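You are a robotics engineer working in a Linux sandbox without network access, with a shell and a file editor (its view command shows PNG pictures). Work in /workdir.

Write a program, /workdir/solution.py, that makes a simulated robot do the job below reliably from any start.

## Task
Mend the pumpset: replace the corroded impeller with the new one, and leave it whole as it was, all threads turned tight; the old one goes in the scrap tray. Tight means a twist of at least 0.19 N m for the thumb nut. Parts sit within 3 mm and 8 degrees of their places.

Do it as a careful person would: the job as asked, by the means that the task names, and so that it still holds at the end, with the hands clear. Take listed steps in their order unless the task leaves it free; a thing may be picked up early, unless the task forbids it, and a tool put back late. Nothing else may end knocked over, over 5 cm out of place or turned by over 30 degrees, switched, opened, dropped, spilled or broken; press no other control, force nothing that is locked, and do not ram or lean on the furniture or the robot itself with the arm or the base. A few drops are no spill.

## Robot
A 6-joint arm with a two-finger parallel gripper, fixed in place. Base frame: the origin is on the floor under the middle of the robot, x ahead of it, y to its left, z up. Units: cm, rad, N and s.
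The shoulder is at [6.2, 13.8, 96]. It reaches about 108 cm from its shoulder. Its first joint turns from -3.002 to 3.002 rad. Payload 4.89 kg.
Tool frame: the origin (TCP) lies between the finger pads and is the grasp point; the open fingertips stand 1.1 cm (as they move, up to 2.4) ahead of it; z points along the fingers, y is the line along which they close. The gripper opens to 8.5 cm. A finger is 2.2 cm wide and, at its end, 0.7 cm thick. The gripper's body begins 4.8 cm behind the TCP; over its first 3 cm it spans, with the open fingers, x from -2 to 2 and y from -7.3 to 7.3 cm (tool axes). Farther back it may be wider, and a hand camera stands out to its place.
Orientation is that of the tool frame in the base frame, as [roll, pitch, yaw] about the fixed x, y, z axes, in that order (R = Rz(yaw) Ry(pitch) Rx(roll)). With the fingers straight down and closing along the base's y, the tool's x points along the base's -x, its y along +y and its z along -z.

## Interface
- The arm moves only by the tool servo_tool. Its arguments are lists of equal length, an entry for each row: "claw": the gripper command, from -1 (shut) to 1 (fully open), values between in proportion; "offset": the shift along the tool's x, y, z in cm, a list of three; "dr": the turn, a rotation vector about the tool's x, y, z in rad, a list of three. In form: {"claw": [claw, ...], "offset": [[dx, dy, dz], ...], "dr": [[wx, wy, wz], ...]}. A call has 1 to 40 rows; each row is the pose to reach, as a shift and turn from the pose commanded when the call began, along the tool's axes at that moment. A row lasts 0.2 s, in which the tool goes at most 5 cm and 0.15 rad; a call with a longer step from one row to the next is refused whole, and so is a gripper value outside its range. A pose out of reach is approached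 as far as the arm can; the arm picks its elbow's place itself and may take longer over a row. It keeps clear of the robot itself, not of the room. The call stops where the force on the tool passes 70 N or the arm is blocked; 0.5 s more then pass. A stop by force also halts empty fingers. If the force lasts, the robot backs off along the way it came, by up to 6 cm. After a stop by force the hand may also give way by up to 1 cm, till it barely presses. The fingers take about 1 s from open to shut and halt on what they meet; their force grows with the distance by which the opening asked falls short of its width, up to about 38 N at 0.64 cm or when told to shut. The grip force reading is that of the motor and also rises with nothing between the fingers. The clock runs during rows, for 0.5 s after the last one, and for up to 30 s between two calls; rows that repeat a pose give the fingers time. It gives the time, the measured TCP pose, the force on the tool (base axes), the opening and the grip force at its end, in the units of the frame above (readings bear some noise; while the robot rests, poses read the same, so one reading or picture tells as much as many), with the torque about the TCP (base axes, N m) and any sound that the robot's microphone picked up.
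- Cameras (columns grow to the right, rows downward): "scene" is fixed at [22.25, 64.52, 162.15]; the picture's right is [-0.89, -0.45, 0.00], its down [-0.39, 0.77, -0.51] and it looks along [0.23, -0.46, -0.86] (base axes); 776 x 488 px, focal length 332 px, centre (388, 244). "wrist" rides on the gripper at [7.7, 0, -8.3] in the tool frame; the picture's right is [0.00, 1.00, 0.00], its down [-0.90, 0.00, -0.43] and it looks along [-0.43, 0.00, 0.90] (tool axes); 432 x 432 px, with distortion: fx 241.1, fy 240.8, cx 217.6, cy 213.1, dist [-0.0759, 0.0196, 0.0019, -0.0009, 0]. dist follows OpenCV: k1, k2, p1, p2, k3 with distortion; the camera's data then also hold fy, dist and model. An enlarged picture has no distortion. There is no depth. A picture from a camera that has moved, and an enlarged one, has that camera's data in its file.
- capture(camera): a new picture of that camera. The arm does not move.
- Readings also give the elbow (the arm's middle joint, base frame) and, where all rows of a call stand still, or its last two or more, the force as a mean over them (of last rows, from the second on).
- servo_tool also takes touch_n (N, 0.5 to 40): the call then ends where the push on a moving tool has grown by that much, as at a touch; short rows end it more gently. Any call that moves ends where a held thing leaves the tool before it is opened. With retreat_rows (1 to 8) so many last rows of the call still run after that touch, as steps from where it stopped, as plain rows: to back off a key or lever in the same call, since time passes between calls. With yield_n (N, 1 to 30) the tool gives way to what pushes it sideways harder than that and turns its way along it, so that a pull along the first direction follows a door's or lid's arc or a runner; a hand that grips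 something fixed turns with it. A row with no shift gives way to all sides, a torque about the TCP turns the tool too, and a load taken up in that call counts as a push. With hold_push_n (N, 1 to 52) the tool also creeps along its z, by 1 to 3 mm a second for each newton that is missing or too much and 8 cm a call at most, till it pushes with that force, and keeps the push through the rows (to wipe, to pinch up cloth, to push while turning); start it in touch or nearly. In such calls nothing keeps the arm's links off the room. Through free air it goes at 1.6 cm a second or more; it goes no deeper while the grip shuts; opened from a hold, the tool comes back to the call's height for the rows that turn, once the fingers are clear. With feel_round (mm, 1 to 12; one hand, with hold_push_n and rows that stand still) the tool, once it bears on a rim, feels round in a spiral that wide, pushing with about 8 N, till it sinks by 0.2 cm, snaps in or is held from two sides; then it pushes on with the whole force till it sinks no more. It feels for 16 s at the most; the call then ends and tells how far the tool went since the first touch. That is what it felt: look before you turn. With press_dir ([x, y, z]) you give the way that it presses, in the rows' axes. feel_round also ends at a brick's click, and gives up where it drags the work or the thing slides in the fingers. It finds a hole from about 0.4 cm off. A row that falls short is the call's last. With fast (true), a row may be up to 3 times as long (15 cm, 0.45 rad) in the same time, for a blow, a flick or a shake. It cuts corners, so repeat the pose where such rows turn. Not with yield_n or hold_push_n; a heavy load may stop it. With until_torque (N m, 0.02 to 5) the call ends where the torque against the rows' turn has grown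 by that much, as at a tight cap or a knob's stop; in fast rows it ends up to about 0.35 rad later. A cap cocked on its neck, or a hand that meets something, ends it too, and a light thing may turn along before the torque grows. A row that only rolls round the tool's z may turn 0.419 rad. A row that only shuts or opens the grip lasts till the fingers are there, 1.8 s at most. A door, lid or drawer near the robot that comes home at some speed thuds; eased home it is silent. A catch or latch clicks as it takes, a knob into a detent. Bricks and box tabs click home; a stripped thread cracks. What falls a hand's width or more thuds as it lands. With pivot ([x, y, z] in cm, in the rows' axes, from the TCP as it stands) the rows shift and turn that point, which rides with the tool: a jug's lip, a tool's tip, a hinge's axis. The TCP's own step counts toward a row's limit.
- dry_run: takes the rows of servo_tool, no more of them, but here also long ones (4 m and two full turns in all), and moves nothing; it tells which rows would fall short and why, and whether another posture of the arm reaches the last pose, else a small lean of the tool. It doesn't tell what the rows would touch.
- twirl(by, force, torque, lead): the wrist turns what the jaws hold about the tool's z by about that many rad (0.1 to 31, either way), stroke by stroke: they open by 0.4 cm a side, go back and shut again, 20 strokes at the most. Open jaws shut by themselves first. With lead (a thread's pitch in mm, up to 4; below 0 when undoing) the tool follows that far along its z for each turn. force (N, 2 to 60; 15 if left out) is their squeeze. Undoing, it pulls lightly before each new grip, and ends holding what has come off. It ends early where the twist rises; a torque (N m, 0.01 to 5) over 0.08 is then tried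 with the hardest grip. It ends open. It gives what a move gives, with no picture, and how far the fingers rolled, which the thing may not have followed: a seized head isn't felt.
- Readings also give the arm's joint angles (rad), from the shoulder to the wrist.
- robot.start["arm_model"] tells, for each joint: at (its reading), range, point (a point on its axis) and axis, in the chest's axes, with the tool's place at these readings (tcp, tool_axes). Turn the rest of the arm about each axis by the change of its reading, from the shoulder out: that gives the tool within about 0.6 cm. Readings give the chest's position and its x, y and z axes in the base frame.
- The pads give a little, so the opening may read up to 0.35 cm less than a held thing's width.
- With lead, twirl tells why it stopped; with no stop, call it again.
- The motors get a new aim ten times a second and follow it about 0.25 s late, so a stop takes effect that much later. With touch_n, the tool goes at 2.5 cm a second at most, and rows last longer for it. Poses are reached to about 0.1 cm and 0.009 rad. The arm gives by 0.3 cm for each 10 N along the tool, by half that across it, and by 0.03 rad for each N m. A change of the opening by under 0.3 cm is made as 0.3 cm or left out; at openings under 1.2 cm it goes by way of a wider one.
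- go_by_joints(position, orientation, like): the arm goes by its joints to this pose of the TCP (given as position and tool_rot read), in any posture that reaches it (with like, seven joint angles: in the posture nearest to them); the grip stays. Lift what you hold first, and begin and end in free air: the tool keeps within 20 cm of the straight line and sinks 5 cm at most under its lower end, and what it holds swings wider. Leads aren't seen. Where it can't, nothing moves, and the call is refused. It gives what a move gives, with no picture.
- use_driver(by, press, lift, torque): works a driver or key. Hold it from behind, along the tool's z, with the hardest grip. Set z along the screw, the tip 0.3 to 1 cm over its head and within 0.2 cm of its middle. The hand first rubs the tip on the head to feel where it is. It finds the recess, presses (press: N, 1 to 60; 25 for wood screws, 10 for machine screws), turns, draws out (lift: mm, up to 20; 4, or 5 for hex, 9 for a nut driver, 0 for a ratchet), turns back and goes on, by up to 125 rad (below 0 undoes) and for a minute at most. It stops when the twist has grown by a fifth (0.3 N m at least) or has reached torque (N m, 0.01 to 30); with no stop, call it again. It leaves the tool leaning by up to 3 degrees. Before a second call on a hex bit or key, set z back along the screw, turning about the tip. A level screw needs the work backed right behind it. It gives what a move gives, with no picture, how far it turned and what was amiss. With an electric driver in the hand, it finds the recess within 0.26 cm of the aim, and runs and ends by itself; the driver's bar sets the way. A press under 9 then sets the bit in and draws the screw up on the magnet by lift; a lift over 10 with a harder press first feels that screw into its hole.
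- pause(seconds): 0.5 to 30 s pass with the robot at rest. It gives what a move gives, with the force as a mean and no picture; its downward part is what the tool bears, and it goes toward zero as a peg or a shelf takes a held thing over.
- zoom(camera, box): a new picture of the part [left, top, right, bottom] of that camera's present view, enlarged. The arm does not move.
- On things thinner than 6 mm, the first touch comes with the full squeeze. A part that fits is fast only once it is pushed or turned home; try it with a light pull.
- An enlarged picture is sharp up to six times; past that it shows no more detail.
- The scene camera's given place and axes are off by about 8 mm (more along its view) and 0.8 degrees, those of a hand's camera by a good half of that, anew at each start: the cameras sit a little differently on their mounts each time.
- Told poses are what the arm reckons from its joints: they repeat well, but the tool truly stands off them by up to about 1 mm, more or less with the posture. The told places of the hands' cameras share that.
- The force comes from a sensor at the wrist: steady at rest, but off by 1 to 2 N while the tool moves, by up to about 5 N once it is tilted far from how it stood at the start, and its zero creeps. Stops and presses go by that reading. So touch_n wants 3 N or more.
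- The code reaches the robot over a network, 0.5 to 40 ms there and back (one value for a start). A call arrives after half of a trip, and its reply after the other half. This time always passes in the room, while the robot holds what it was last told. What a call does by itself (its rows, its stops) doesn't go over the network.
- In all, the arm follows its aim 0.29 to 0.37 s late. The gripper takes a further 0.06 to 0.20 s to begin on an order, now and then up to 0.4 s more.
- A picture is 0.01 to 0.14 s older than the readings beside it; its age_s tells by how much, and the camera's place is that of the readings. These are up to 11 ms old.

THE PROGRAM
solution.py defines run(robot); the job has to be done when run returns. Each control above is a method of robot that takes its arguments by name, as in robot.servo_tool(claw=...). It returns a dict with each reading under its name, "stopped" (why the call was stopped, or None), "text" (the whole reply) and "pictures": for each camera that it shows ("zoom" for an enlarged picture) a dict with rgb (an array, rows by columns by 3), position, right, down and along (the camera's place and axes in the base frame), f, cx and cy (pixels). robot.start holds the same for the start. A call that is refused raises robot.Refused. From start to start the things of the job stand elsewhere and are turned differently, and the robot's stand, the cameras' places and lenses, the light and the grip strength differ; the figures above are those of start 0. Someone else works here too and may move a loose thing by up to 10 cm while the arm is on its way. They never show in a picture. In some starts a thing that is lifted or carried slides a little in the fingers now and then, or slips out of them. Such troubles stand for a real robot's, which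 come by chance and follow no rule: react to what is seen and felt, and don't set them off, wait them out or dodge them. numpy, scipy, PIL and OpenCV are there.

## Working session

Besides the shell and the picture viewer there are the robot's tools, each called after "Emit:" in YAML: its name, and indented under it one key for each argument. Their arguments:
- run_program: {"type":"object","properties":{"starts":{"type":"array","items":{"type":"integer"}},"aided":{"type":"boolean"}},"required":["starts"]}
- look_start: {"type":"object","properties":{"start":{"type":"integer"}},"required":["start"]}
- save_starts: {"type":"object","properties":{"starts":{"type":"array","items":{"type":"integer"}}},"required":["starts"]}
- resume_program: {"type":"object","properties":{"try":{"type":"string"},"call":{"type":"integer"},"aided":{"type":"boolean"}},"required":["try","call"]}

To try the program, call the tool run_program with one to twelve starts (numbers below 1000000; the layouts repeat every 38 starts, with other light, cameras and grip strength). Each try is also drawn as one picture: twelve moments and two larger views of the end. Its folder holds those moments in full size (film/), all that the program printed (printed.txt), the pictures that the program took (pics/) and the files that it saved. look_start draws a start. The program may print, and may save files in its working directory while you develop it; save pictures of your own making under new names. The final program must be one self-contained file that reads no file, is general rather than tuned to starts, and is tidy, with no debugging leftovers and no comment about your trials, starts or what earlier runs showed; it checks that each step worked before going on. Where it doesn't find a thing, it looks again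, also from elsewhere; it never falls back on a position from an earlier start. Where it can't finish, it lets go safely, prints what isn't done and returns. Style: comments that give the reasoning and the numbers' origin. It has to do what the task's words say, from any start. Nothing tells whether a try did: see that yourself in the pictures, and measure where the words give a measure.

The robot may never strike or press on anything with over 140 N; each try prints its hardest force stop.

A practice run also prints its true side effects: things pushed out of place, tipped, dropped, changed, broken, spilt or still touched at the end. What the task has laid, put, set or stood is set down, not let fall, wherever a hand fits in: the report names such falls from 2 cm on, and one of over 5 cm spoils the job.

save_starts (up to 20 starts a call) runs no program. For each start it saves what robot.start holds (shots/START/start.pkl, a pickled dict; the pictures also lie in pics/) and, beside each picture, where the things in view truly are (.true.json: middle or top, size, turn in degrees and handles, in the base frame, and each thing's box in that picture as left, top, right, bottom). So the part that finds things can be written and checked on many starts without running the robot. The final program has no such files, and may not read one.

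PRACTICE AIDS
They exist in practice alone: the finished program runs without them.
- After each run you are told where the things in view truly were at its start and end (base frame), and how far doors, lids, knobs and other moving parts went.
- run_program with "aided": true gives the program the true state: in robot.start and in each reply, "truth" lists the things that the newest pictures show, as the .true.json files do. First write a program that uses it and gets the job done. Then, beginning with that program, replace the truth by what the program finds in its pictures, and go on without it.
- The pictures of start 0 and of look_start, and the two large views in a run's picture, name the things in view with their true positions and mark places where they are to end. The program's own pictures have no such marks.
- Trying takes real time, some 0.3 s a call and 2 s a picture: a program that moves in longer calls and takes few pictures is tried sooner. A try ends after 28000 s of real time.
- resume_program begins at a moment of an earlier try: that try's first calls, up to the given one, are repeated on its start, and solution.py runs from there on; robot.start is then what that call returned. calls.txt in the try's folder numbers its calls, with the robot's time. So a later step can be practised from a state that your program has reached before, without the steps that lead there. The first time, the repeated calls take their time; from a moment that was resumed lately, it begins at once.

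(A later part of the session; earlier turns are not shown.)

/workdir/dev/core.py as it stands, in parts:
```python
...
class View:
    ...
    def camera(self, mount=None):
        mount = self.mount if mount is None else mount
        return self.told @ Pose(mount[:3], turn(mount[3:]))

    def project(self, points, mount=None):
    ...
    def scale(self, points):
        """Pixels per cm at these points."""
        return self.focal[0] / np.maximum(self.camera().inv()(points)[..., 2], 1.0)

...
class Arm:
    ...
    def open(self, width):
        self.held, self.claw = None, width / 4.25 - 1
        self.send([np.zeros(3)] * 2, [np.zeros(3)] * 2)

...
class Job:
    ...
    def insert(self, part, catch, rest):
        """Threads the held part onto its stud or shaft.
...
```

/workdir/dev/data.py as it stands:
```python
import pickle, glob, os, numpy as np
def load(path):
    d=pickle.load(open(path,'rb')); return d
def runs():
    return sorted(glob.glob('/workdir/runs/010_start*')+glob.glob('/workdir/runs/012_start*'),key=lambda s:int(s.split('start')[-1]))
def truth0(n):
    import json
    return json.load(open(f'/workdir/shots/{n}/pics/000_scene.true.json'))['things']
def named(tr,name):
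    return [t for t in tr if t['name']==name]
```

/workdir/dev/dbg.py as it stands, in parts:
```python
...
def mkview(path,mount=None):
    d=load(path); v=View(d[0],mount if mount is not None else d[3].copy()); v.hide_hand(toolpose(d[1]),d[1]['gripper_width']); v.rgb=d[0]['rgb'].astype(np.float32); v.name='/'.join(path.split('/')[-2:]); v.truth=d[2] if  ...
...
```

```bash
cd /workdir; cat dev/pm.py; cat dev/dbg.py; for s in 19 32 22 9; do grep -B8 -m1 "isn't in the tray" runs/014_start$s/log.txt | grep '#.*capture'; done
```

```text
import sys, cv2, numpy as np, pickle
out=sys.argv[1]; cols=int(sys.argv[2]); sz=int(sys.argv[3]); fs=sys.argv[4:]
ims=[]
for f in fs:
    im=pickle.load(open(f,'rb'))[0]['rgb'][...,::-1]; h,w=im.shape[:2]; k=sz/max(h,w); im=cv2.resize(im,(int(w*k),int(h*k)),interpolation=cv2.INTER_CUBIC if k>1 else cv2.INTER_AREA)
    c=np.zeros((sz,sz,3),np.uint8); c[:im.shape[0],:im.shape[1]]=im
    cv2.putText(c,'/'.join(f.split('/')[-2:])[-34:],(4,14),0,0.45,(0,255,0),1); ims.append(c)
while len(ims)%cols: ims.append(ims[0]*0)
cv2.imwrite(out,np.vstack([np.hstack(ims[r*cols:(r+1)*cols]) for r in range(len(ims)//cols)]))
import sys; sys.path.insert(0,'/workdir/dev')
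from data import *
from core import *
np.set_printoptions(precision=3,suppress=True,linewidth=200)
def toolpose(l): return Pose(l['position'],Rotation.from_euler('xyz',l['tool_rot']).as_matrix())
def mkview(path,mount=None):
    d=load(path); v=View(d[0],mount if mount is not None else d[3].copy()); v.hide_hand(toolpose(d[1]),d[1]['gripper_width']); v.rgb=d[0]['rgb'].astype(np.float32); v.name='/'.join(path.split('/')[-2:]); v.truth=d[2] if len(d)>2 else None; v.tool=toolpose(d[1]); return v
def draw(view,shape=None,pose=None,k=1.5,dbg=None,text=''):
    im=view.rgb[...,::-1].copy(); im=255*(im/255)**0.7
    im[view.seen==0]=im[view.seen==0]*0.7+[50,0,50]
    im=cv2.resize(im.clip(0,255).astype(np.uint8),None,fx=k,fy=k,interpolation=cv2.INTER_CUBIC)
    P=lambda u:tuple(((u+0.5)*k*4-2).round().astype(int).tolist())
    if shape is not None:
        for u in shape.outline(view,pose)[1]: cv2.circle(im,P(u),4,(0,255,0),-1,cv2.LINE_AA,2)
    cv2.putText(im,getattr(view,'name','')[-30:]+' '+text,(4,14),0,0.45,(0,255,255),1)
    return im
def sheet(ims,cols,out='/workdir/dev/m.jpg'):
    ims=list(ims)
    while len(ims)%cols: ims.append(ims[0]*0)
    cv2.imwrite(out,np.vstack([np.hstack(ims[r*cols:(r+1)*cols]) for r in range(len(ims)//cols)]),[1,92])
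def tpose(t):
    return Pose([t['centre'][0],t['centre'][1],t['foot_top_z'][0]]).spun(np.radians(t['yaw']))
def measure(rings, cases, solids, reach=0.08, iters=3):
    """rings: list of dict(r,z,side,at list); cases: list of (view,pose). Estimates r,z of each ring."""
    for g in rings:
        r,z=g['r'],g['z']
        for it in range(iters):
            A=[];b=[];st=[]
            for v,p in cases:
                for at in g.get('at',[(0,0)]):
                    e=square(2*r,z) if g.get('sq') else ring(r,z,48,g.get('side',0),at)
                    sh=Shape([e],solids); pts,px,nm=sh.outline(v,p)
                    if len(pts)==0: continue
                    sc=v.scale(p.p); miss,s,seen=find_edges(v,px,nm,max(2,reach*sc))
                    idx=[np.argmin(np.linalg.norm(e[:,:3]-q,axis=1)) for q in pts]; out=e[idx,3:6]
                    jr=np.sum((v.project(p(pts+1e-3*out))-px)*nm,1)/1e-3/sc; jz=np.sum((v.project(p(pts+1e-3*UP))-px)*nm,1)/1e-3/sc
                    k=seen&(s>0.02); A.append(np.c_[jr,jz][k]); b.append(miss[k]/sc); st.append(s[seen])
            A=np.vstack(A); b=np.concatenate(b); x=np.zeros(2)
            for _ in range(10):
                w=1/(1+((b-A@x)/0.025)**2); x=np.linalg.solve(A.T*w@A+np.diag([1e-3,g.get('zw',1)]),A.T@(w*b))
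            r+=x[0]; z+=x[1]
        res=b-A@x
        print(g.get('name',''),'r %.3f z %.3f'%(r,z),'mad %.3f'%np.median(np.abs(res)),'in %.2f'%np.mean(np.abs(res)<.045),'strength',np.percentile(np.concatenate(st),[10,50,90]),len(b))
def estrength(cases,e,solids):
    out=[]
    for v,p in cases:
        pts,px,nm=Shape([e],solids).outline(v,p)
        if len(px)==0: continue
        g=lambda s:cv2.remap(v.log,*np.moveaxis((px+s*nm)[:,None],2,0).astype(np.float32),cv2.INTER_LINEAR)[:,0]
        k=v.read(v.seen,px)>0
        out.append(np.linalg.norm(g(.7)-g(-.7),axis=1)[k])
    return float(np.nan_to_num(np.mean(np.minimum(np.concatenate(out),.5)))) if out else 0
def peaks(cases,solids,rs,zs,thr=.08):
    for s in(NEAR,FAR):
        A=np.array([[estrength(cases,ring(r,z,72,s),solids) for r in rs] for z in zs]); pk=(A==ndimage.maximum_filter(A,5))&(A>thr)
        print(s,[(round(float(rs[j]),3),round(float(zs[i]),2),round(float(A[i,j]),2)) for i,j in zip(*np.nonzero(pk))])
```

```bash
cd /workdir/runs; for s in 3 8 6 15; do echo == $s; grep -A1 -n 'slipped' 014_start$s/log.txt | cut -c1-700; done
```

```text
== 3
186: 319.2 ! set_down Mishap('the thumb nut slipped out of the fingers')
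187: 319.2 ! park Mishap('the thumb nut slipped out of the fingers')
188: 319.2 ! remove_nut Mishap('the thumb nut slipped out of the fingers')
189- 319.2    TRUTH [('new impeller', [66.0, 48.8, 75.2], 0), ('pump cover', [55.5, 62.6, 91.4], 0), ('thumb nut', [41.2, 45.1, 75.2], 0), ('thumb nut', [36.2, 54.0, 75.2], 0), ('thumb nut', [43.1, 51.2, 75.2], 0), ('scrap tray', None, None), ('scrap tray', [36.8, 82.0, 75.2], 0)]
--
468: 502.2 ! insert Mishap('the cover slipped out of the fingers')
469: 502.2 ! fit_cover Mishap('the cover slipped out of the fingers')
470- 502.2    TRUTH [('new impeller', [55.6, 62.6, 90.4], 0), ('pump cover', [51.6, 41.6, 75.2], 0), ('thumb nut', [41.2, 45.1, 75.2], 0), ('thumb nut', [37.0, 53.1, 75.2], 0), ('thumb nut', [43.1, 51.2, 75.2], 0), ('corroded impeller', [36.5, 81.2, 75.6], 0), ('scrap tray', None, None)]
== 8
218: 347.2 ! set_down Mishap('the cover slipped out of the fingers')
219: 347.2 ! park Mishap('the cover slipped out of the fingers')
220: 347.2 ! remove_cover Mishap('the cover slipped out of the fingers')
221- 347.2    TRUTH [('new impeller', [57.0, 42.9, 75.2], 0), ('pump cover', [51.9, 58.7, 92.5], 11), ('thumb nut', [35.4, 51.6, 75.2], 0), ('thumb nut', [33.4, 44.5, 75.2], 0), ('thumb nut', [39.5, 46.6, 75.2], 0), ('scrap tray', None, None), ('leaflet', [80.0, 62.5, 87.3], 0), ('scrap tray', [33.2, 78.5, 75.2], 0)]
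== 6
133: 225.1 ! set_down Mishap('the thumb nut slipped out of the fingers')
134: 225.1 ! park Mishap('the thumb nut slipped out of the fingers')
135: 225.1 ! remove_nut Mishap('the thumb nut slipped out of the fingers')
136- 225.1    TRUTH [('new impeller', [81.6, 51.4, 75.2], 0), ('pump cover', [66.1, 59.0, 91.4], 0), ('thumb nut', [27.5, 70.8, 76.5], 107), ('thumb nut', [70.7, 57.8, 92.1], 0), ('thumb nut', [52.3, 48.2, 75.2], 0), ('scrap tray', None, None), ('scrap tray', [47.4, 78.5, 75.2], 0)]
== 15
389: 469.3 ! take Mishap('the cover slipped out of the fingers')
390: 469.3 ! fit_cover Mishap('the cover slipped out of the fingers')
391- 469.3    TRUTH [('new impeller', [55.5, 62.6, 90.4], 0), ('pump cover', [47.1, 41.2, 75.2], 0), ('thumb nut', [39.0, 55.1, 75.2], 0), ('thumb nut', [37.1, 48.2, 75.2], 0), ('thumb nut', [43.0, 50.2, 75.2], 0), ('corroded impeller', [36.4, 81.3, 75.6], 0), ('scrap tray', None, None), ('scrap tray', [36.8, 82.0, 75.2], 0)]
```

```bash
cd /workdir; for s in 19 32 22 9; do grep -B14 -m1 "isn't in the tray" runs/014_start$s/log.txt | grep 'capture'; done; for s in 3 8 6 15; do echo == $s; grep -A60 -m1 'nowhere' runs/014_start$s/log.txt | grep -E 'capture|zoom' | head -3;  done; awk '$1>=210 && $1<=260' runs/014_start6/log.txt | grep -v TRUTH | cut -c1-190
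```

```text
 396.6    #167 capture 
 407.6    #171 capture 
 428.8    #182 capture 
 513.4    #220 capture 
== 3
 751.0    #415 capture 
 751.0    #416 zoom [195, 242, 267, 314]
 751.0    #417 zoom [218, 240, 290, 312]
== 8
 409.3    #193 capture 
 409.3    #194 zoom [136, 114, 303, 282]
 409.3    #195 zoom [193, 123, 293, 223]
== 6
 278.5    #142 capture 
 278.5    #143 zoom [173, 227, 245, 299]
 278.5    #144 zoom [173, 215, 245, 287]
== 15
 826.1    #411 capture 
 826.1    #412 zoom [197, 245, 269, 317]
 828.8    #414 capture 
 212.3    #79 rows 15  p [62.64, 55.72, 94.39] F [0.1, 0.5, 0.1] M [-0.06, 0.03, -0.01] w 3.44 j6 2.70  
 216.4    #80 rows 15  p [62.69, 55.71, 94.51] F [0.3, 0.0, 0.1] M [-0.02, 0.01, 0.01] w 2.56 j6 -2.70  
 219.3    #81 rows 11 {'touch_n': 6} p [62.66, 55.7, 95.63] F [-0.2, 0.0, -0.5] M [0.01, -0.01, 0.01] w 2.56 j6 -2.70  
 221.6    #82 rows 8  p [62.63, 55.75, 95.68] F [0.0, 0.4, 0.0] M [-0.05, 0.02, 0.02] w 2.56 j6 -0.01  
 221.6 > inspect []
 221.6    #83 zoom [158, 219, 268, 329]
 221.6      fit [0.939 P(62.61 55.76 92.70 y-49.4 l0.4)]
 221.6 < inspect  | est P(62.61 55.76 92.70 y-49.4 l0.4) true c[62.7, 55.8, 94.0] y119.0 t1 err [-0.1, -0.03, -0.1] grip P(-0.00 0.04 2.98 y-95.3 l0.4)
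 221.6 < undo  | est P(62.61 55.76 92.70 y-49.4 l0.4) true c[62.7, 55.8, 94.0] y119.0 t1 err [-0.1, -0.03, -0.1]
 221.6 > park [thumb nut]
 221.6 > take [thumb nut]
 221.6 < take  | est P(62.61 55.76 92.70 y-49.4 l0.4) true c[62.7, 55.8, 94.0] y119.0 t1 err [-0.1, -0.03, -0.1]
 221.6 > free_place [thumb nut]
 221.6 < free_place [48.15, 53.06, 73.95] | est P(62.61 55.76 92.70 y-49.4 l0.4) true c[62.7, 55.8, 94.0] y119.0 t1 err [-0.1, -0.03, -0.1]
 221.6 > set_down [thumb nut [48.15, 53.06, 73.95]]
 223.1    #84 rows 4  p [62.59, 55.71, 99.31] F [0.0, 0.3, -0.2] M [-0.03, 0.02, 0.01] w 2.56 j6 -0.01  
 225.1    #85 rows 7  p [48.16, 53.19, 99.33] F [0.2, 0.2, 0.2] M [-0.01, 0.04, 0.01] w 0.0 j6 0.08 stopped in row 7: the held thing left the tool; the commanded pose is now the measured one
 225.1 ! set_down Mishap('the thumb nut slipped out of the fingers')
 225.1 ! park Mishap('the thumb nut slipped out of the fingers')
 225.1 ! remove_nut Mishap('the thumb nut slipped out of the fingers')
 225.1 > back_off []
 226.3    #86 rows 3 {'touch_n': 30} p [48.17, 53.19, 99.33] F [0.4, 0.2, 0.1] M [0.0, 0.07, 0.01] w 0.0 j6 0.08  
 226.3 < back_off 
 226.3 > remove_nut [thumb nut]
 226.3 > undo [thumb nut]
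 226.3 < undo  | est P(48.16 53.19 99.33 y-49.4 l0.0) true c[70.7, 57.8, 92.1] y-45.0 t0 err [-22.54, -4.61, 8.43]
 226.3 > park [thumb nut]
 226.3 > take [thumb nut]
 228.6    #87 rows 2  p [48.17, 53.19, 99.33] F [0.3, 0.0, 0.0] M [0.02, 0.05, 0.02] w 8.51 j6 0.08  
 228.6 > find [thumb nut]
 230.1    #88 rows 4  p [48.16, 53.17, 104.91] F [-0.1, 0.0, -0.3] M [0.01, 0.0, 0.01] w 8.51 j6 -0.01  
 230.1    #89 capture 
 230.1 > spot [thumb nut view]
 230.1 > examine [thumb nut P(64.43 65.51 73.95 y0.0 l0.0)]
 230.1    #90 zoom [173, 226, 245, 298]
 230.1      fit [0.265 P(64.86 65.79 73.96 y-0.0 l0.0)]
 230.1      fit [0.283 P(64.90 65.76 73.96 y-0.0 l0.1)]
 230.1 < examine  | est P(48.16 53.19 99.33 y-49.4 l0.0) true c[70.7, 57.8, 92.1] y-45.0 t0 err [-22.54, -4.61, 8.43]
 230.1 > examine [thumb nut P(62.39 63.26 73.95 y0.0 l0.0)]
 230.1    #91 zoom [171, 213, 243, 285]
 230.1      fit [0.341 P(62.48 62.79 73.96 y-0.0 l0.0)]
 230.1      fit [0.342 P(62.48 62.79 73.96 y0.0 l0.0)]
 230.1 < examine  | est P(48.16 53.19 99.33 y-49.4 l0.0) true c[70.7, 57.8, 92.1] y-45.0 t0 err [-22.54, -4.61, 8.43]
 230.1 > examine [thumb nut P(69.53 55.46 73.95 y0.0 l0.0)]
 230.1    #92 zoom [114, 214, 186, 286]
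 230.1      fit [0.316 P(69.37 55.49 73.97 y-0.0 l0.0)]
 230.1      fit [0.315 P(69.39 55.49 73.97 y-0.0 l0.1)]
 230.1 < examine  | est P(48.16 53.19 99.33 y-49.4 l0.0) true c[70.7, 57.8, 92.1] y-45.0 t0 err [-22.54, -4.61, 8.43]
 230.1 < spot False | est P(48.16 53.19 99.33 y-49.4 l0.0) true c[70.7, 57.8, 92.1] y-45.0 t0 err [-22.54, -4.61, 8.43]
 233.3    #93 rows 9  p [63.96, 37.85, 113.91] F [-0.2, 0.2, 0.2] M [-0.03, -0.03, 0.0] w 8.51 j6 -0.01  
 233.3    #94 capture 
 233.3 > spot [thumb nut view]
 233.3 > examine [thumb nut P(77.82 69.93 73.95 y0.0 l0.0)]
 233.3    #95 zoom [282, 218, 354, 290]
 233.3      fit [0.301 P(77.34 70.12 73.94 y-0.0 l0.1)]
 233.3      fit [0.325 P(77.35 70.09 73.94 y-0.0 l0.1)]
 233.3 < examine  | est P(48.16 53.19 99.33 y-49.4 l0.0) true c[70.7, 57.8, 92.1] y-45.0 t0 err [-22.54, -4.61, 8.43]
 233.3 > examine [thumb nut P(96.74 75.51 73.95 y0.0 l0.0)]
 233.3    #96 zoom [261, 277, 333, 349]
 233.3      fit [0.635 P(97.09 75.81 73.94 y-0.0 l0.1)]
 233.3      fit [0.622 P(97.10 75.82 73.93 y-0.0 l0.2)]
 233.3 < examine  | est P(48.16 53.19 99.33 y-49.4 l0.0) true c[70.7, 57.8, 92.1] y-45.0 t0 err [-22.54, -4.61, 8.43]
 233.3 > examine [thumb nut P(96.33 63.26 73.95 y0.0 l0.0)]
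 233.3    #97 zoom [222, 264, 294, 336]
 233.3      fit [0.464 P(96.70 62.86 73.95 y0.0 l0.1)]
 233.3      fit [0.474 P(96.71 62.85 73.95 y0.0 l0.1)]
 233.3 < examine  | est P(48.16 53.19 99.33 y-49.4 l0.0) true c[70.7, 57.8, 92.1] y-45.0 t0 err [-22.54, -4.61, 8.43]
 233.3 < spot False | est P(48.16 53.19 99.33 y-49.4 l0.0) true c[70.7, 57.8, 92.1] y-45.0 t0 err [-22.54, -4.61, 8.43]
 237.1    #98 rows 12  p [45.2, 63.78, 113.91] F [0.4, -0.4, 0.2] M [0.08, 0.07, -0.01] w 8.48 j6 -0.01  
 237.1    #99 capture 
 237.1 > spot [thumb nut view]
 237.1 > examine [thumb nut P(66.23 65.15 73.95 y0.0 l0.0)]
 237.1    #100 zoom [111, 178, 183, 250]
 237.1      fit [0.290 P(66.25 64.63 73.95 y-0.0 l0.0)]
 237.1      fit [0.274 P(66.27 64.62 73.95 y-0.0 l0.0)]
 237.1 < examine  | est P(48.16 53.19 99.33 y-49.4 l0.0) true c[70.7, 57.8, 92.1] y-45.0 t0 err [-22.54, -4.61, 8.43]
 237.1 > examine [thumb nut P(61.33 56.77 73.95 y0.0 l0.0)]
 237.1    #101 zoom [96, 136, 168, 208]
 237.1      fit [0.455 P(61.68 57.18 73.95 y-0.0 l0.0)]
 237.1      fit [0.465 P(61.68 57.17 73.95 y-0.0 l0.0)]
 237.1 < examine  | est P(48.16 53.19 99.33 y-49.4 l0.0) true c[70.7, 57.8, 92.1] y-45.0 t0 err [-22.54, -4.61, 8.43]
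 237.1 > examine [thumb nut P(68.27 52.69 73.95 y0.0 l0.0)]
 237.1    #102 zoom [59, 143, 131, 215]
 237.1      fit [0.287 P(68.74 52.26 73.96 y-0.0 l0.0)]
 237.1      fit [0.233 P(68.83 52.11 73.97 y-0.0 l0.1)]
 237.1 < examine  | est P(48.16 53.19 99.33 y-49.4 l0.0) true c[70.7, 57.8, 92.1] y-45.0 t0 err [-22.54, -4.61, 8.43]
 237.1 > examine [thumb nut P(69.09 63.72 73.95 y0.0 l0.0)]
 237.1    #103 zoom [98, 182, 170, 254]
 237.1      fit [0.390 P(69.10 63.31 73.96 y0.0 l0.0)]
 237.1      fit [0.395 P(69.10 63.32 73.96 y-0.0 l0.0)]
 237.1 < examine  | est P(48.16 53.19 99.33 y-49.4 l0.0) true c[70.7, 57.8, 92.1] y-45.0 t0 err [-22.54, -4.61, 8.43]
 237.1 < spot False | est P(48.16 53.19 99.33 y-49.4 l0.0) true c[70.7, 57.8, 92.1] y-45.0 t0 err [-22.54, -4.61, 8.43]
 241.9    #104 rows 17  p [76.43, 44.33, 107.89] F [-0.1, 0.3, 0.2] M [-0.05, -0.02, 0.01] w 8.51 j6 1.60  
 241.9    #105 capture 
 241.9 > spot [thumb nut view]
 241.9 > examine [thumb nut P(43.11 27.52 73.95 y0.0 l0.0)]
 241.9    #106 zoom [0, 136, 72, 208]
 241.9      fit [0.262 P(43.04 27.07 73.96 y-0.0 l0.0)]
 241.9      fit [0.248 P(43.04 27.08 73.96 y-0.0 l0.1)]
 241.9 < examine  | est P(48.16 53.19 99.33 y-49.4 l0.0) true c[70.7, 57.8, 92.1] y-45.0 t0 err [-22.54, -4.61, 8.43]
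 241.9 > examine [thumb nut P(93.34 72.02 73.95 y0.0 l0.0)]
 241.9    #107 zoom [360, 0, 432, 72]
 241.9      fit [0.532 P(93.36 72.00 73.96 y-0.0 l0.0)]
 241.9      fit [0.533 P(93.36 71.99 73.96 y-0.0 l0.0)]
 241.9 < examine  | est P(48.16 53.19 99.33 y-49.4 l0.0) true c[70.7, 57.8, 92.1] y-45.0 t0 err [-22.54, -4.61, 8.43]
 241.9 > examine [thumb nut P(107.63 56.30 73.95 y0.0 l0.0)]
 241.9    #108 zoom [360, 119, 432, 191]
 241.9      fit [0.351 P(107.30 56.03 73.95 y-0.0 l0.0)]
 241.9      fit [0.325 P(107.31 56.02 73.95 y0.0 l0.1)]
 241.9 < examine  | est P(48.16 53.19 99.33 y-49.4 l0.0) true c[70.7, 57.8, 92.1] y-45.0 t0 err [-22.54, -4.61, 8.43]
 241.9 < spot False | est P(48.16 53.19 99.33 y-49.4 l0.0) true c[70.7, 57.8, 92.1] y-45.0 t0 err [-22.54, -4.61, 8.43]
 247.2    #109 rows 20  p [58.16, 63.78, 107.88] F [0.1, 0.4, 0.3] M [-0.03, 0.02, 0.0] w 8.51 j6 -0.87  
 249.5    #110 rows 8  p [52.72, 69.6, 107.92] F [0.0, 0.3, 0.4] M [-0.02, 0.0, 0.01] w 8.51 j6 -1.60  
 249.5    #111 capture 
 249.5 > spot [thumb nut view]
 249.5 > examine [thumb nut P(62.14 65.00 90.85 y0.0 l0.0)]
 249.5    #112 zoom [147, 35, 219, 107]
 249.5      fit [0.352 P(62.53 65.29 90.85 y-0.0 l0.0)]
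 249.5      fit [0.270 P(62.47 65.21 90.85 y0.0 l0.0)]
 249.5 < examine  | est P(48.16 53.19 99.33 y-49.4 l0.0) true c[70.7, 57.8, 92.1] y-45.0 t0 err [-22.54, -4.61, 8.43]
 249.5 > examine [thumb nut P(67.03 65.65 73.95 y0.0 l0.0)]
 249.5    #113 zoom [136, 24, 208, 96]
 249.5      fit [0.285 P(66.71 65.59 73.96 y-0.0 l0.0)]
 249.5      fit [0.289 P(66.72 65.59 73.96 y0.0 l0.0)]
 249.5 < examine  | est P(48.16 53.19 99.33 y-49.4 l0.0) true c[70.7, 57.8, 92.1] y-45.0 t0 err [-22.54, -4.61, 8.43]
 249.5 > examine [thumb nut P(60.64 63.60 90.85 y0.0 l0.0)]
 249.5    #114 zoom [170, 37, 242, 109]
 249.5      fit [0.401 P(60.61 63.18 90.86 y0.0 l0.1)]
 249.5      fit [0.357 P(60.59 63.14 90.87 y0.0 l0.1)]
 249.5 < examine  | est P(48.16 53.19 99.33 y-49.4 l0.0) true c[70.7, 57.8, 92.1] y-45.0 t0 err [-22.54, -4.61, 8.43]
 249.5 > examine [thumb nut P(63.15 63.61 73.95 y0.0 l0.0)]
 249.5    #115 zoom [164, 35, 236, 107]
 249.5      fit [0.309 P(62.70 64.04 73.96 y0.0 l0.0)]
 249.5      fit [0.298 P(62.71 64.05 73.96 y0.0 l0.0)]
 249.5 < examine  | est P(48.16 53.19 99.33 y-49.4 l0.0) true c[70.7, 57.8, 92.1] y-45.0 t0 err [-22.54, -4.61, 8.43]
 249.5 > examine [thumb nut P(64.58 65.24 73.95 y0.0 l0.0)]
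 249.5    #116 zoom [149, 35, 221, 107]
 249.5      fit [0.254 P(64.90 64.99 73.95 y-0.0 l0.0)]
 249.5      fit [0.233 P(64.90 65.00 73.95 y-0.0 l0.0)]
 249.5 < examine  | est P(48.16 53.19 99.33 y-49.4 l0.0) true c[70.7, 57.8, 92.1] y-45.0 t0 err [-22.54, -4.61, 8.43]
 249.5 < spot False | est P(48.16 53.19 99.33 y-49.4 l0.0) true c[70.7, 57.8, 92.1] y-45.0 t0 err [-22.54, -4.61, 8.43]
 254.9    #117 rows 20  p [59.16, 61.67, 111.51] F [-0.1, 0.2, 0.0] M [-0.03, 0.0, 0.0] w 8.48 j6 1.00  
 258.6    #118 rows 15  p [63.32, 56.47, 113.91] F [0.1, 0.5, 0.0] M [-0.06, 0.02, 0.0] w 8.51 j6 2.70  
 258.6    #119 capture 
 258.6 > spot [thumb nut view]
 258.6 > examine [thumb nut P(72.34 54.72 73.95 y0.0 l0.0)]
 258.6    #120 zoom [227, 91, 299, 163]
 258.6      fit [0.250 P(72.67 55.28 73.95 y0.0 l0.0)]
 258.6      fit [0.288 P(72.59 55.30 73.95 y-0.0 l0.0)]
 258.6 < examine  | est P(48.16 53.19 99.33 y-49.4 l0.0) true c[70.7, 57.8, 92.1] y-45.0 t0 err [-22.54, -4.61, 8.43]
 258.6 > examine [thumb nut P(33.75 35.73 73.95 y0.0 l0.0)]
 258.6    #121 zoom [118, 242, 190, 314]
 258.6      fit [0.432 P(34.18 35.70 73.94 y0.0 l0.0)]
 258.6      fit [0.449 P(34.20 35.70 73.93 y-0.0 l0.0)]
 258.6 < examine  | est P(48.16 53.19 99.33 y-49.4 l0.0) true c[70.7, 57.8, 92.1] y-45.0 t0 err [-22.54, -4.61, 8.43]
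 258.6 > examine [thumb nut P(66.01 66.76 73.95 y0.0 l0.0)]
 258.6    #122 zoom [164, 47, 236, 119]
 258.6      fit [0.466 P(66.49 66.52 73.95 y0.0 l0.1)]
 258.6      fit [0.458 P(66.49 66.51 73.94 y0.0 l0.1)]
 258.6 < examine  | est P(48.16 53.19 99.33 y-49.4 l0.0) true c[70.7, 57.8, 92.1] y-45.0 t0 err [-22.54, -4.61, 8.43]
 258.6 > examine [thumb nut P(66.24 64.90 90.85 y0.0 l0.0)]
 258.6    #123 zoom [165, 53, 237, 125]
 258.6      fit [0.283 P(66.28 64.80 90.85 y0.0 l0.0)]
 258.6      fit [0.242 P(66.36 64.78 90.85 y0.0 l0.0)]
 258.6 < examine  | est P(48.16 53.19 99.33 y-49.4 l0.0) true c[70.7, 57.8, 92.1] y-45.0 t0 err [-22.54, -4.61, 8.43]
 258.6 < spot False | est P(48.16 53.19 99.33 y-49.4 l0.0) true c[70.7, 57.8, 92.1] y-45.0 t0 err [-22.54, -4.61, 8.43]
```

```bash
cd /workdir; python3 dev/pm.py dev/m.jpg 4 430 runs/014_start19/v167.pkl runs/014_start32/v171.pkl runs/014_start22/v182.pkl runs/014_start9/v220.pkl runs/014_start3/v415.pkl runs/014_start8/v193.pkl runs/014_start6/v142.pkl runs/014_start15/v411.pkl
```

```text
(no output)
```

View /workdir/dev/m.jpg

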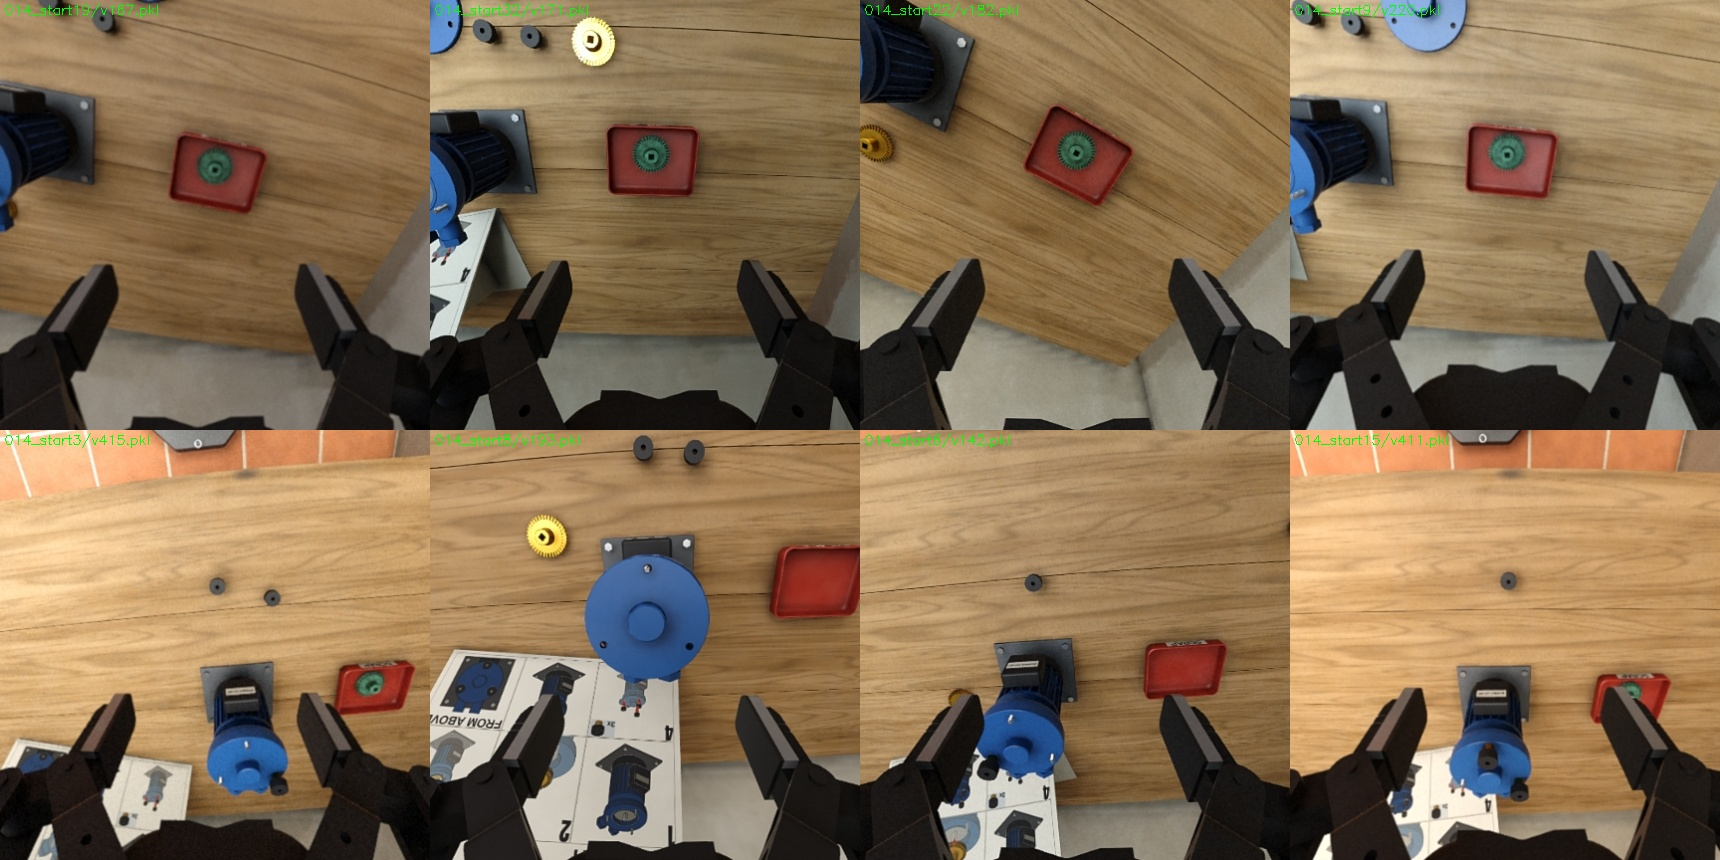

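```bash
cd /workdir/runs; for f in 013_*/log.txt 014_*/log.txt; do grep -H 'left the tool' $f | sed 's/ F \[.*w / w /; s/: the held.*//' | cut -c1-130; done; echo; awk '$1>=690 && $1<=700' 014_start3/log.txt | grep -v TRUTH | grep -v '#' | grep -v ' < exam' | cut -c1-150 | head -20; grep -n "out of the hand" -B6 014_start3/log.txt | grep -v '#' | grep -v TRUTH | cut -c1-200 | head -8;  grep -n "out of the hand" -B6 014_start6/log.txt | grep -v '#' | grep -v TRUTH | cut -c1-200 | head -8; grep TRUTH 014_start6/log.txt | cut -c1-330
```

```text
013_start11/log.txt: 422.3    #182 rows 8  p [53.78, 34.99, 97.36] w the measured one ['heard: thud']
014_start1/log.txt: 342.7    #131 rows 13  p [58.45, 19.98, 95.61] w the measured one 
014_start15/log.txt: 469.3    #213 rows 13  p [47.11, 41.19, 80.0] w the measured one 
014_start20/log.txt: 430.1    #183 rows 8  p [78.35, 36.23, 93.39] w the measured one 
014_start22/log.txt: 384.1    #153 rows 13  p [73.55, 24.88, 95.37] w the measured one 
014_start29/log.txt: 476.5    #221 rows 8  p [54.94, 27.25, 99.04] w the measured one 
014_start3/log.txt: 502.2    #237 rows 8  p [51.04, 42.1, 99.49] w the measured one ['heard: thud']
014_start6/log.txt: 225.1    #85 rows 7  p [48.16, 53.19, 99.33] w the measured one ['heard: thud']
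014_start8/log.txt: 347.2    #134 rows 3  p [51.86, 59.03, 99.39] w the measured one 
014_start9/log.txt: 422.0    #174 rows 20  p [68.59, 47.66, 107.95] w the measured one ['heard: thud, thud']
014_start9/log.txt: 733.8    #339 rows 12  p [55.76, 42.54, 114.0] w the measured one ['heard: thud, thud']

 694.1 > is_seated [thumb nut]
 695.4      fit [0.992 P(54.40 67.12 90.97 y-75.0 l0.5)]
 695.4 < is_seated True | est P(54.40 67.12 90.97 y-75.0 l0.5) true c[54.3, 67.1, 92.1] y99.0 t0 err [0.11, 0.02, 0.07]
 695.4 < fit_nut  | est P(54.38 67.11 90.89 y105.0 l0.0) true c[54.3, 67.1, 92.1] y99.0 t0 err [0.08, 0.01, -0.01]
 695.4 > fit_nut [thumb nut]
 695.4 > take [thumb nut]
 697.3 > find [thumb nut]
1639- 888.5      fit [0.646 P(56.17 59.16 73.99 y0.0 l0.0)]
1640- 888.5      fit [0.687 P(56.18 59.16 74.00 y0.0 l0.0)]
1641- 888.5 < examine P(56.18 59.16 74.00 y-60.0 l0.0) | est P(41.22 45.15 73.99 y-49.5 l0.0) true c[41.2, 45.1, 75.2] y153.0 t0 err [0.02, 0.05, -0.01]
1642- 888.5 < spot True | est P(56.18 59.16 74.00 y-60.0 l0.0) true c[54.3, 67.1, 92.1] y99.0 t0 err [1.88, -7.94, -16.9]
1643- 888.5 < find view | est P(56.18 59.16 74.00 y-60.0 l0.0) true c[54.3, 67.1, 92.1] y99.0 t0 err [1.88, -7.94, -16.9]
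1644- 888.5 > plan_grasp [thumb nut 4.500 [view]]
1645: 888.5 ! plan_grasp Mishap("the thumb nut is out of the hand's reach")
1646: 888.5 ! take Mishap("the thumb nut is out of the hand's reach")
605- 329.9      fit [0.692 P(97.08 75.82 73.96 y-0.0 l0.1)]
606- 329.9      fit [0.692 P(97.08 75.84 73.95 y-0.0 l0.2)]
607- 329.9 < examine P(97.08 75.84 73.95 y-60.0 l0.2) | est P(48.16 53.19 99.33 y-49.4 l0.0) true c[70.7, 57.8, 92.1] y-45.0 t0 err [-22.54, -4.61, 8.43]
608- 329.9 < spot True | est P(97.08 75.84 73.95 y-60.0 l0.2) true c[70.7, 57.8, 92.1] y-45.0 t0 err [26.38, 18.04, -16.95]
609- 329.9 < find view | est P(97.08 75.84 73.95 y-60.0 l0.2) true c[70.7, 57.8, 92.1] y-45.0 t0 err [26.38, 18.04, -16.95]
610- 329.9 > plan_grasp [thumb nut 4.500 [view]]
611: 329.9 ! plan_grasp Mishap("the thumb nut is out of the hand's reach")
612: 329.9 ! take Mishap("the thumb nut is out of the hand's reach")
 225.1    TRUTH [('new impeller', [81.6, 51.4, 75.2], 0), ('pump cover', [66.1, 59.0, 91.4], 0), ('thumb nut', [27.5, 70.8, 76.5], 107), ('thumb nut', [70.7, 57.8, 92.1], 0), ('thumb nut', [52.3, 48.2, 75.2], 0), ('scrap tray', None, None), ('scrap tray', [47.4, 78.5, 75.2], 0)]
 273.9    TRUTH [('new impeller', [81.6, 51.4, 75.2], 0), ('pump cover', [66.1, 59.0, 91.4], 0), ('thumb nut', [19.7, 72.8, 75.2], 90), ('thumb nut', [70.7, 57.8, 92.1], 0), ('thumb nut', [52.3, 48.2, 75.2], 0), ('scrap tray', None, None), ('scrap tray', [47.4, 78.5, 75.2], 0)]
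 321.9    TRUTH [('new impeller', [81.6, 51.4, 75.2], 0), ('pump cover', [66.1, 59.0, 91.4], 0), ('thumb nut', [19.7, 72.8, 75.2], 90), ('thumb nut', [70.7, 57.8, 92.1], 0), ('thumb nut', [52.3, 48.2, 75.2], 0), ('scrap tray', None, None), ('scrap tray', [47.4, 78.5, 75.2], 0)]
 329.9    TRUTH [('new impeller', [81.6, 51.4, 75.2], 0), ('pump cover', [66.1, 59.0, 91.4], 0), ('thumb nut', [19.7, 72.8, 75.2], 90), ('thumb nut', [70.7, 57.8, 92.1], 0), ('thumb nut', [52.3, 48.2, 75.2], 0), ('scrap tray', None, None)]
 377.6    TRUTH [('new impeller', [81.6, 51.4, 75.2], 0), ('pump cover', [66.1, 59.0, 91.4], 0), ('thumb nut', [19.7, 72.8, 75.2], 90), ('thumb nut', [70.7, 57.8, 92.1], 0), ('thumb nut', [52.3, 48.2, 75.2], 0), ('scrap tray', None, None), ('scrap tray', [47.4, 78.5, 75.2], 0)]
```

```bash
cd /workdir; cat dev/data.py; python3 - <<'E'
import sys; sys.path.insert(0,'dev')
from dbg import *
import glob
for f in sorted(glob.glob('runs/014_start6/v*.pkl')):
    d=load(f)
    for t in d[2] or []:
        if t['name']=='thumb nut' and t['tilt']>20:
            v=mkview(f); p=v.project(np.array(t['centre']))
            if 0<p[0]<432 and 0<p[1]<432: print(f,p,v.scale(np.array(t['centre'])),t)
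E
```

```text
import pickle, glob, os, numpy as np
def load(path):
    d=pickle.load(open(path,'rb')); return d
def runs():
    return sorted(glob.glob('/workdir/runs/010_start*')+glob.glob('/workdir/runs/012_start*'),key=lambda s:int(s.split('start')[-1]))
def truth0(n):
    import json
    return json.load(open(f'/workdir/shots/{n}/pics/000_scene.true.json'))['things']
def named(tr,name):
    return [t for t in tr if t['name']==name]
runs/014_start6/v099.pkl [356.702  87.729] 5.913687331076396 {'name': 'thumb nut', 'centre': [19.7, 72.8, 75.2], 'size': [2.6, 2.6, 2.4], 'yaw': 157.0, 'tilt': 90, 'foot_top_z': [73.5, 76.9]}
runs/014_start6/v111.pkl [305.694 276.897] 4.6992756288600805 {'name': 'thumb nut', 'centre': [19.7, 72.8, 75.2], 'size': [2.6, 2.6, 2.4], 'yaw': 157.0, 'tilt': 90, 'foot_top_z': [73.5, 76.9]}
runs/014_start6/v125.pkl [409.281 150.576] 5.31002815630279 {'name': 'thumb nut', 'centre': [19.7, 72.8, 75.2], 'size': [2.6, 2.6, 2.4], 'yaw': 157.0, 'tilt': 90, 'foot_top_z': [73.5, 76.9]}
runs/014_start6/v128.pkl [289.156 231.948] 27.76619331983941 {'name': 'thumb nut', 'centre': [19.7, 72.8, 75.2], 'size': [2.6, 2.6, 2.4], 'yaw': 157.0, 'tilt': 90, 'foot_top_z': [73.5, 76.9]}
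runs/014_start6/v135.pkl [269.37   92.867] 5.844291670952694 {'name': 'thumb nut', 'centre': [19.7, 72.8, 75.2], 'size': [2.6, 2.6, 2.4], 'yaw': 157.0, 'tilt': 90, 'foot_top_z': [73.5, 76.9]}
runs/014_start6/v152.pkl [357.691  87.52 ] 5.922900813400342 {'name': 'thumb nut', 'centre': [19.7, 72.8, 75.2], 'size': [2.6, 2.6, 2.4], 'yaw': 157.0, 'tilt': 90, 'foot_top_z': [73.5, 76.9]}
runs/014_start6/v156.pkl [208.509 246.216] 31.285675021672155 {'name': 'thumb nut', 'centre': [19.7, 72.8, 75.2], 'size': [2.6, 2.6, 2.4], 'yaw': 157.0, 'tilt': 90, 'foot_top_z': [73.5, 76.9]}
runs/014_start6/v164.pkl [305.339 276.726] 4.690994304004593 {'name': 'thumb nut', 'centre': [19.7, 72.8, 75.2], 'size': [2.6, 2.6, 2.4], 'yaw': 157.0, 'tilt': 90, 'foot_top_z': [73.5, 76.9]}
runs/014_start6/v178.pkl [407.781 148.787] 5.299901891330923 {'name': 'thumb nut', 'centre': [19.7, 72.8, 75.2], 'size': [2.6, 2.6, 2.4], 'yaw': 157.0, 'tilt': 90, 'foot_top_z': [73.5, 76.9]}
runs/014_start6/v181.pkl [280.012 244.382] 27.68301073715521 {'name': 'thumb nut', 'centre': [19.7, 72.8, 75.2], 'size': [2.6, 2.6, 2.4], 'yaw': 157.0, 'tilt': 90, 'foot_top_z': [73.5, 76.9]}
runs/014_start6/v188.pkl [268.516  93.168] 5.830132284618559 {'name': 'thumb nut', 'centre': [19.7, 72.8, 75.2], 'size': [2.6, 2.6, 2.4], 'yaw': 157.0, 'tilt': 90, 'foot_top_z': [73.5, 76.9]}
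runs/014_start6/v217.pkl [357.18   86.966] 5.921670576971366 {'name': 'thumb nut', 'centre': [19.7, 72.8, 75.2], 'size': [2.6, 2.6, 2.4], 'yaw': 157.0, 'tilt': 90, 'foot_top_z': [73.5, 76.9]}
runs/014_start6/v229.pkl [305.137 277.19 ] 4.694459262183532 {'name': 'thumb nut', 'centre': [19.7, 72.8, 75.2], 'size': [2.6, 2.6, 2.4], 'yaw': 157.0, 'tilt': 90, 'foot_top_z': [73.5, 76.9]}
runs/014_start6/v243.pkl [409.145 150.011] 5.308246972144454 {'name': 'thumb nut', 'centre': [19.7, 72.8, 75.2], 'size': [2.6, 2.6, 2.4], 'yaw': 157.0, 'tilt': 90, 'foot_top_z': [73.5, 76.9]}
runs/014_start6/v253.pkl [269.57   92.466] 5.845371353850616 {'name': 'thumb nut', 'centre': [19.7, 72.8, 75.2], 'size': [2.6, 2.6, 2.4], 'yaw': 157.0, 'tilt': 90, 'foot_top_z': [73.5, 76.9]}
```

```bash
cd /workdir; cat > dev/g.py <<'E'
import sys, cv2, numpy as np, pickle
out=sys.argv[1]; cols=int(sys.argv[2]); sz=int(sys.argv[3]); fs=sys.argv[4:]
ims=[]
for f in fs:
    im=pickle.load(open(f,'rb'))[0]['rgb'][...,::-1]; im=(255*(im/255.)**0.55).astype(np.uint8); h,w=im.shape[:2]; k=sz/max(h,w); im=cv2.resize(im,(int(w*k),int(h*k)),interpolation=cv2.INTER_CUBIC if k>1 else cv2.INTER_AREA)
    c=np.zeros((sz,sz,3),np.uint8); c[:im.shape[0],:im.shape[1]]=im
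    cv2.putText(c,'/'.join(f.split('/')[-2:])[-34:],(4,14),0,0.45,(0,255,0),1); ims.append(c)
while len(ims)%cols: ims.append(ims[0]*0)
cv2.imwrite(out,np.vstack([np.hstack(ims[r*cols:(r+1)*cols]) for r in range(len(ims)//cols)]))
E
python3 dev/g.py dev/m.jpg 4 400 runs/014_start6/v128.pkl runs/014_start6/v156.pkl runs/014_start6/v083.pkl runs/014_start8/v194.pkl
```

```text
(no output)
```

View /workdir/dev/m.jpg

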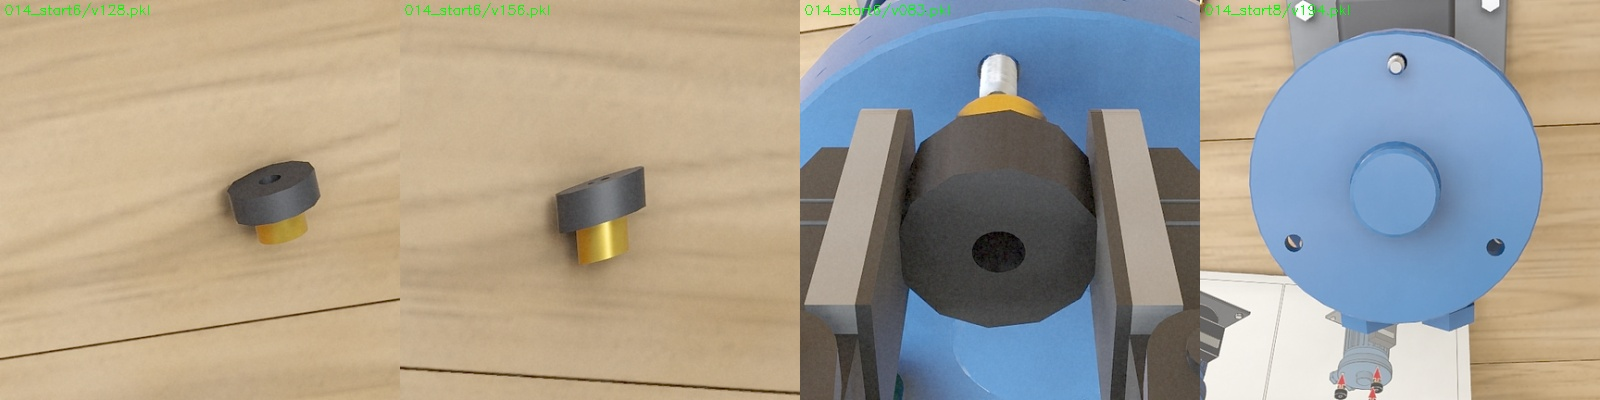

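```bash
cd /workdir; python3 - <<'E'
import sys; sys.path.insert(0,'dev')
from dbg import *
import glob
P=np.array([66.1,59.0,82])
out=[]
for f in sorted(glob.glob('runs/014_start6/v*.pkl'))[:90]:
    v=mkview(f)
    if not v.dist.any(): continue
    p=v.project(P)
    print(f,np.round(p),np.round(v.camera().p-P))
E
```

```text
runs/014_start6/v003.pkl [219. 167.] [-8. -6. 37.]
runs/014_start6/v005.pkl [217. 162.] [-6. -4. 32.]
runs/014_start6/v022.pkl [318. 207.] [ -9. -24.  40.]
runs/014_start6/v025.pkl [112. 208.] [-26.  -1.  40.]
runs/014_start6/v089.pkl [169. 273.] [-24. -11.  31.]
runs/014_start6/v094.pkl [318. 208.] [ -9. -24.  40.]
runs/014_start6/v099.pkl [112. 208.] [-26.  -1.  40.]
runs/014_start6/v105.pkl [180.   9.] [ 8. -7. 34.]
runs/014_start6/v111.pkl [207.  13.] [-8.  5. 34.]
runs/014_start6/v119.pkl [223. 127.] [ 1.  4. 40.]
runs/014_start6/v125.pkl [216. 291.] [-31. -22.  40.]
runs/014_start6/v130.pkl [448. 126.] [  2. -38.  40.]
runs/014_start6/v135.pkl [ -5. 159.] [-38.  11.  40.]
runs/014_start6/v142.pkl [170. 273.] [-24. -11.  31.]
runs/014_start6/v147.pkl [318. 207.] [ -9. -24.  40.]
runs/014_start6/v152.pkl [113. 208.] [-26.  -1.  40.]
runs/014_start6/v158.pkl [179.  10.] [ 8. -7. 34.]
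runs/014_start6/v164.pkl [209.  12.] [-8.  5. 34.]
runs/014_start6/v172.pkl [224. 128.] [ 1.  4. 40.]
runs/014_start6/v178.pkl [216. 291.] [-31. -22.  40.]
runs/014_start6/v183.pkl [448. 127.] [  2. -38.  40.]
```

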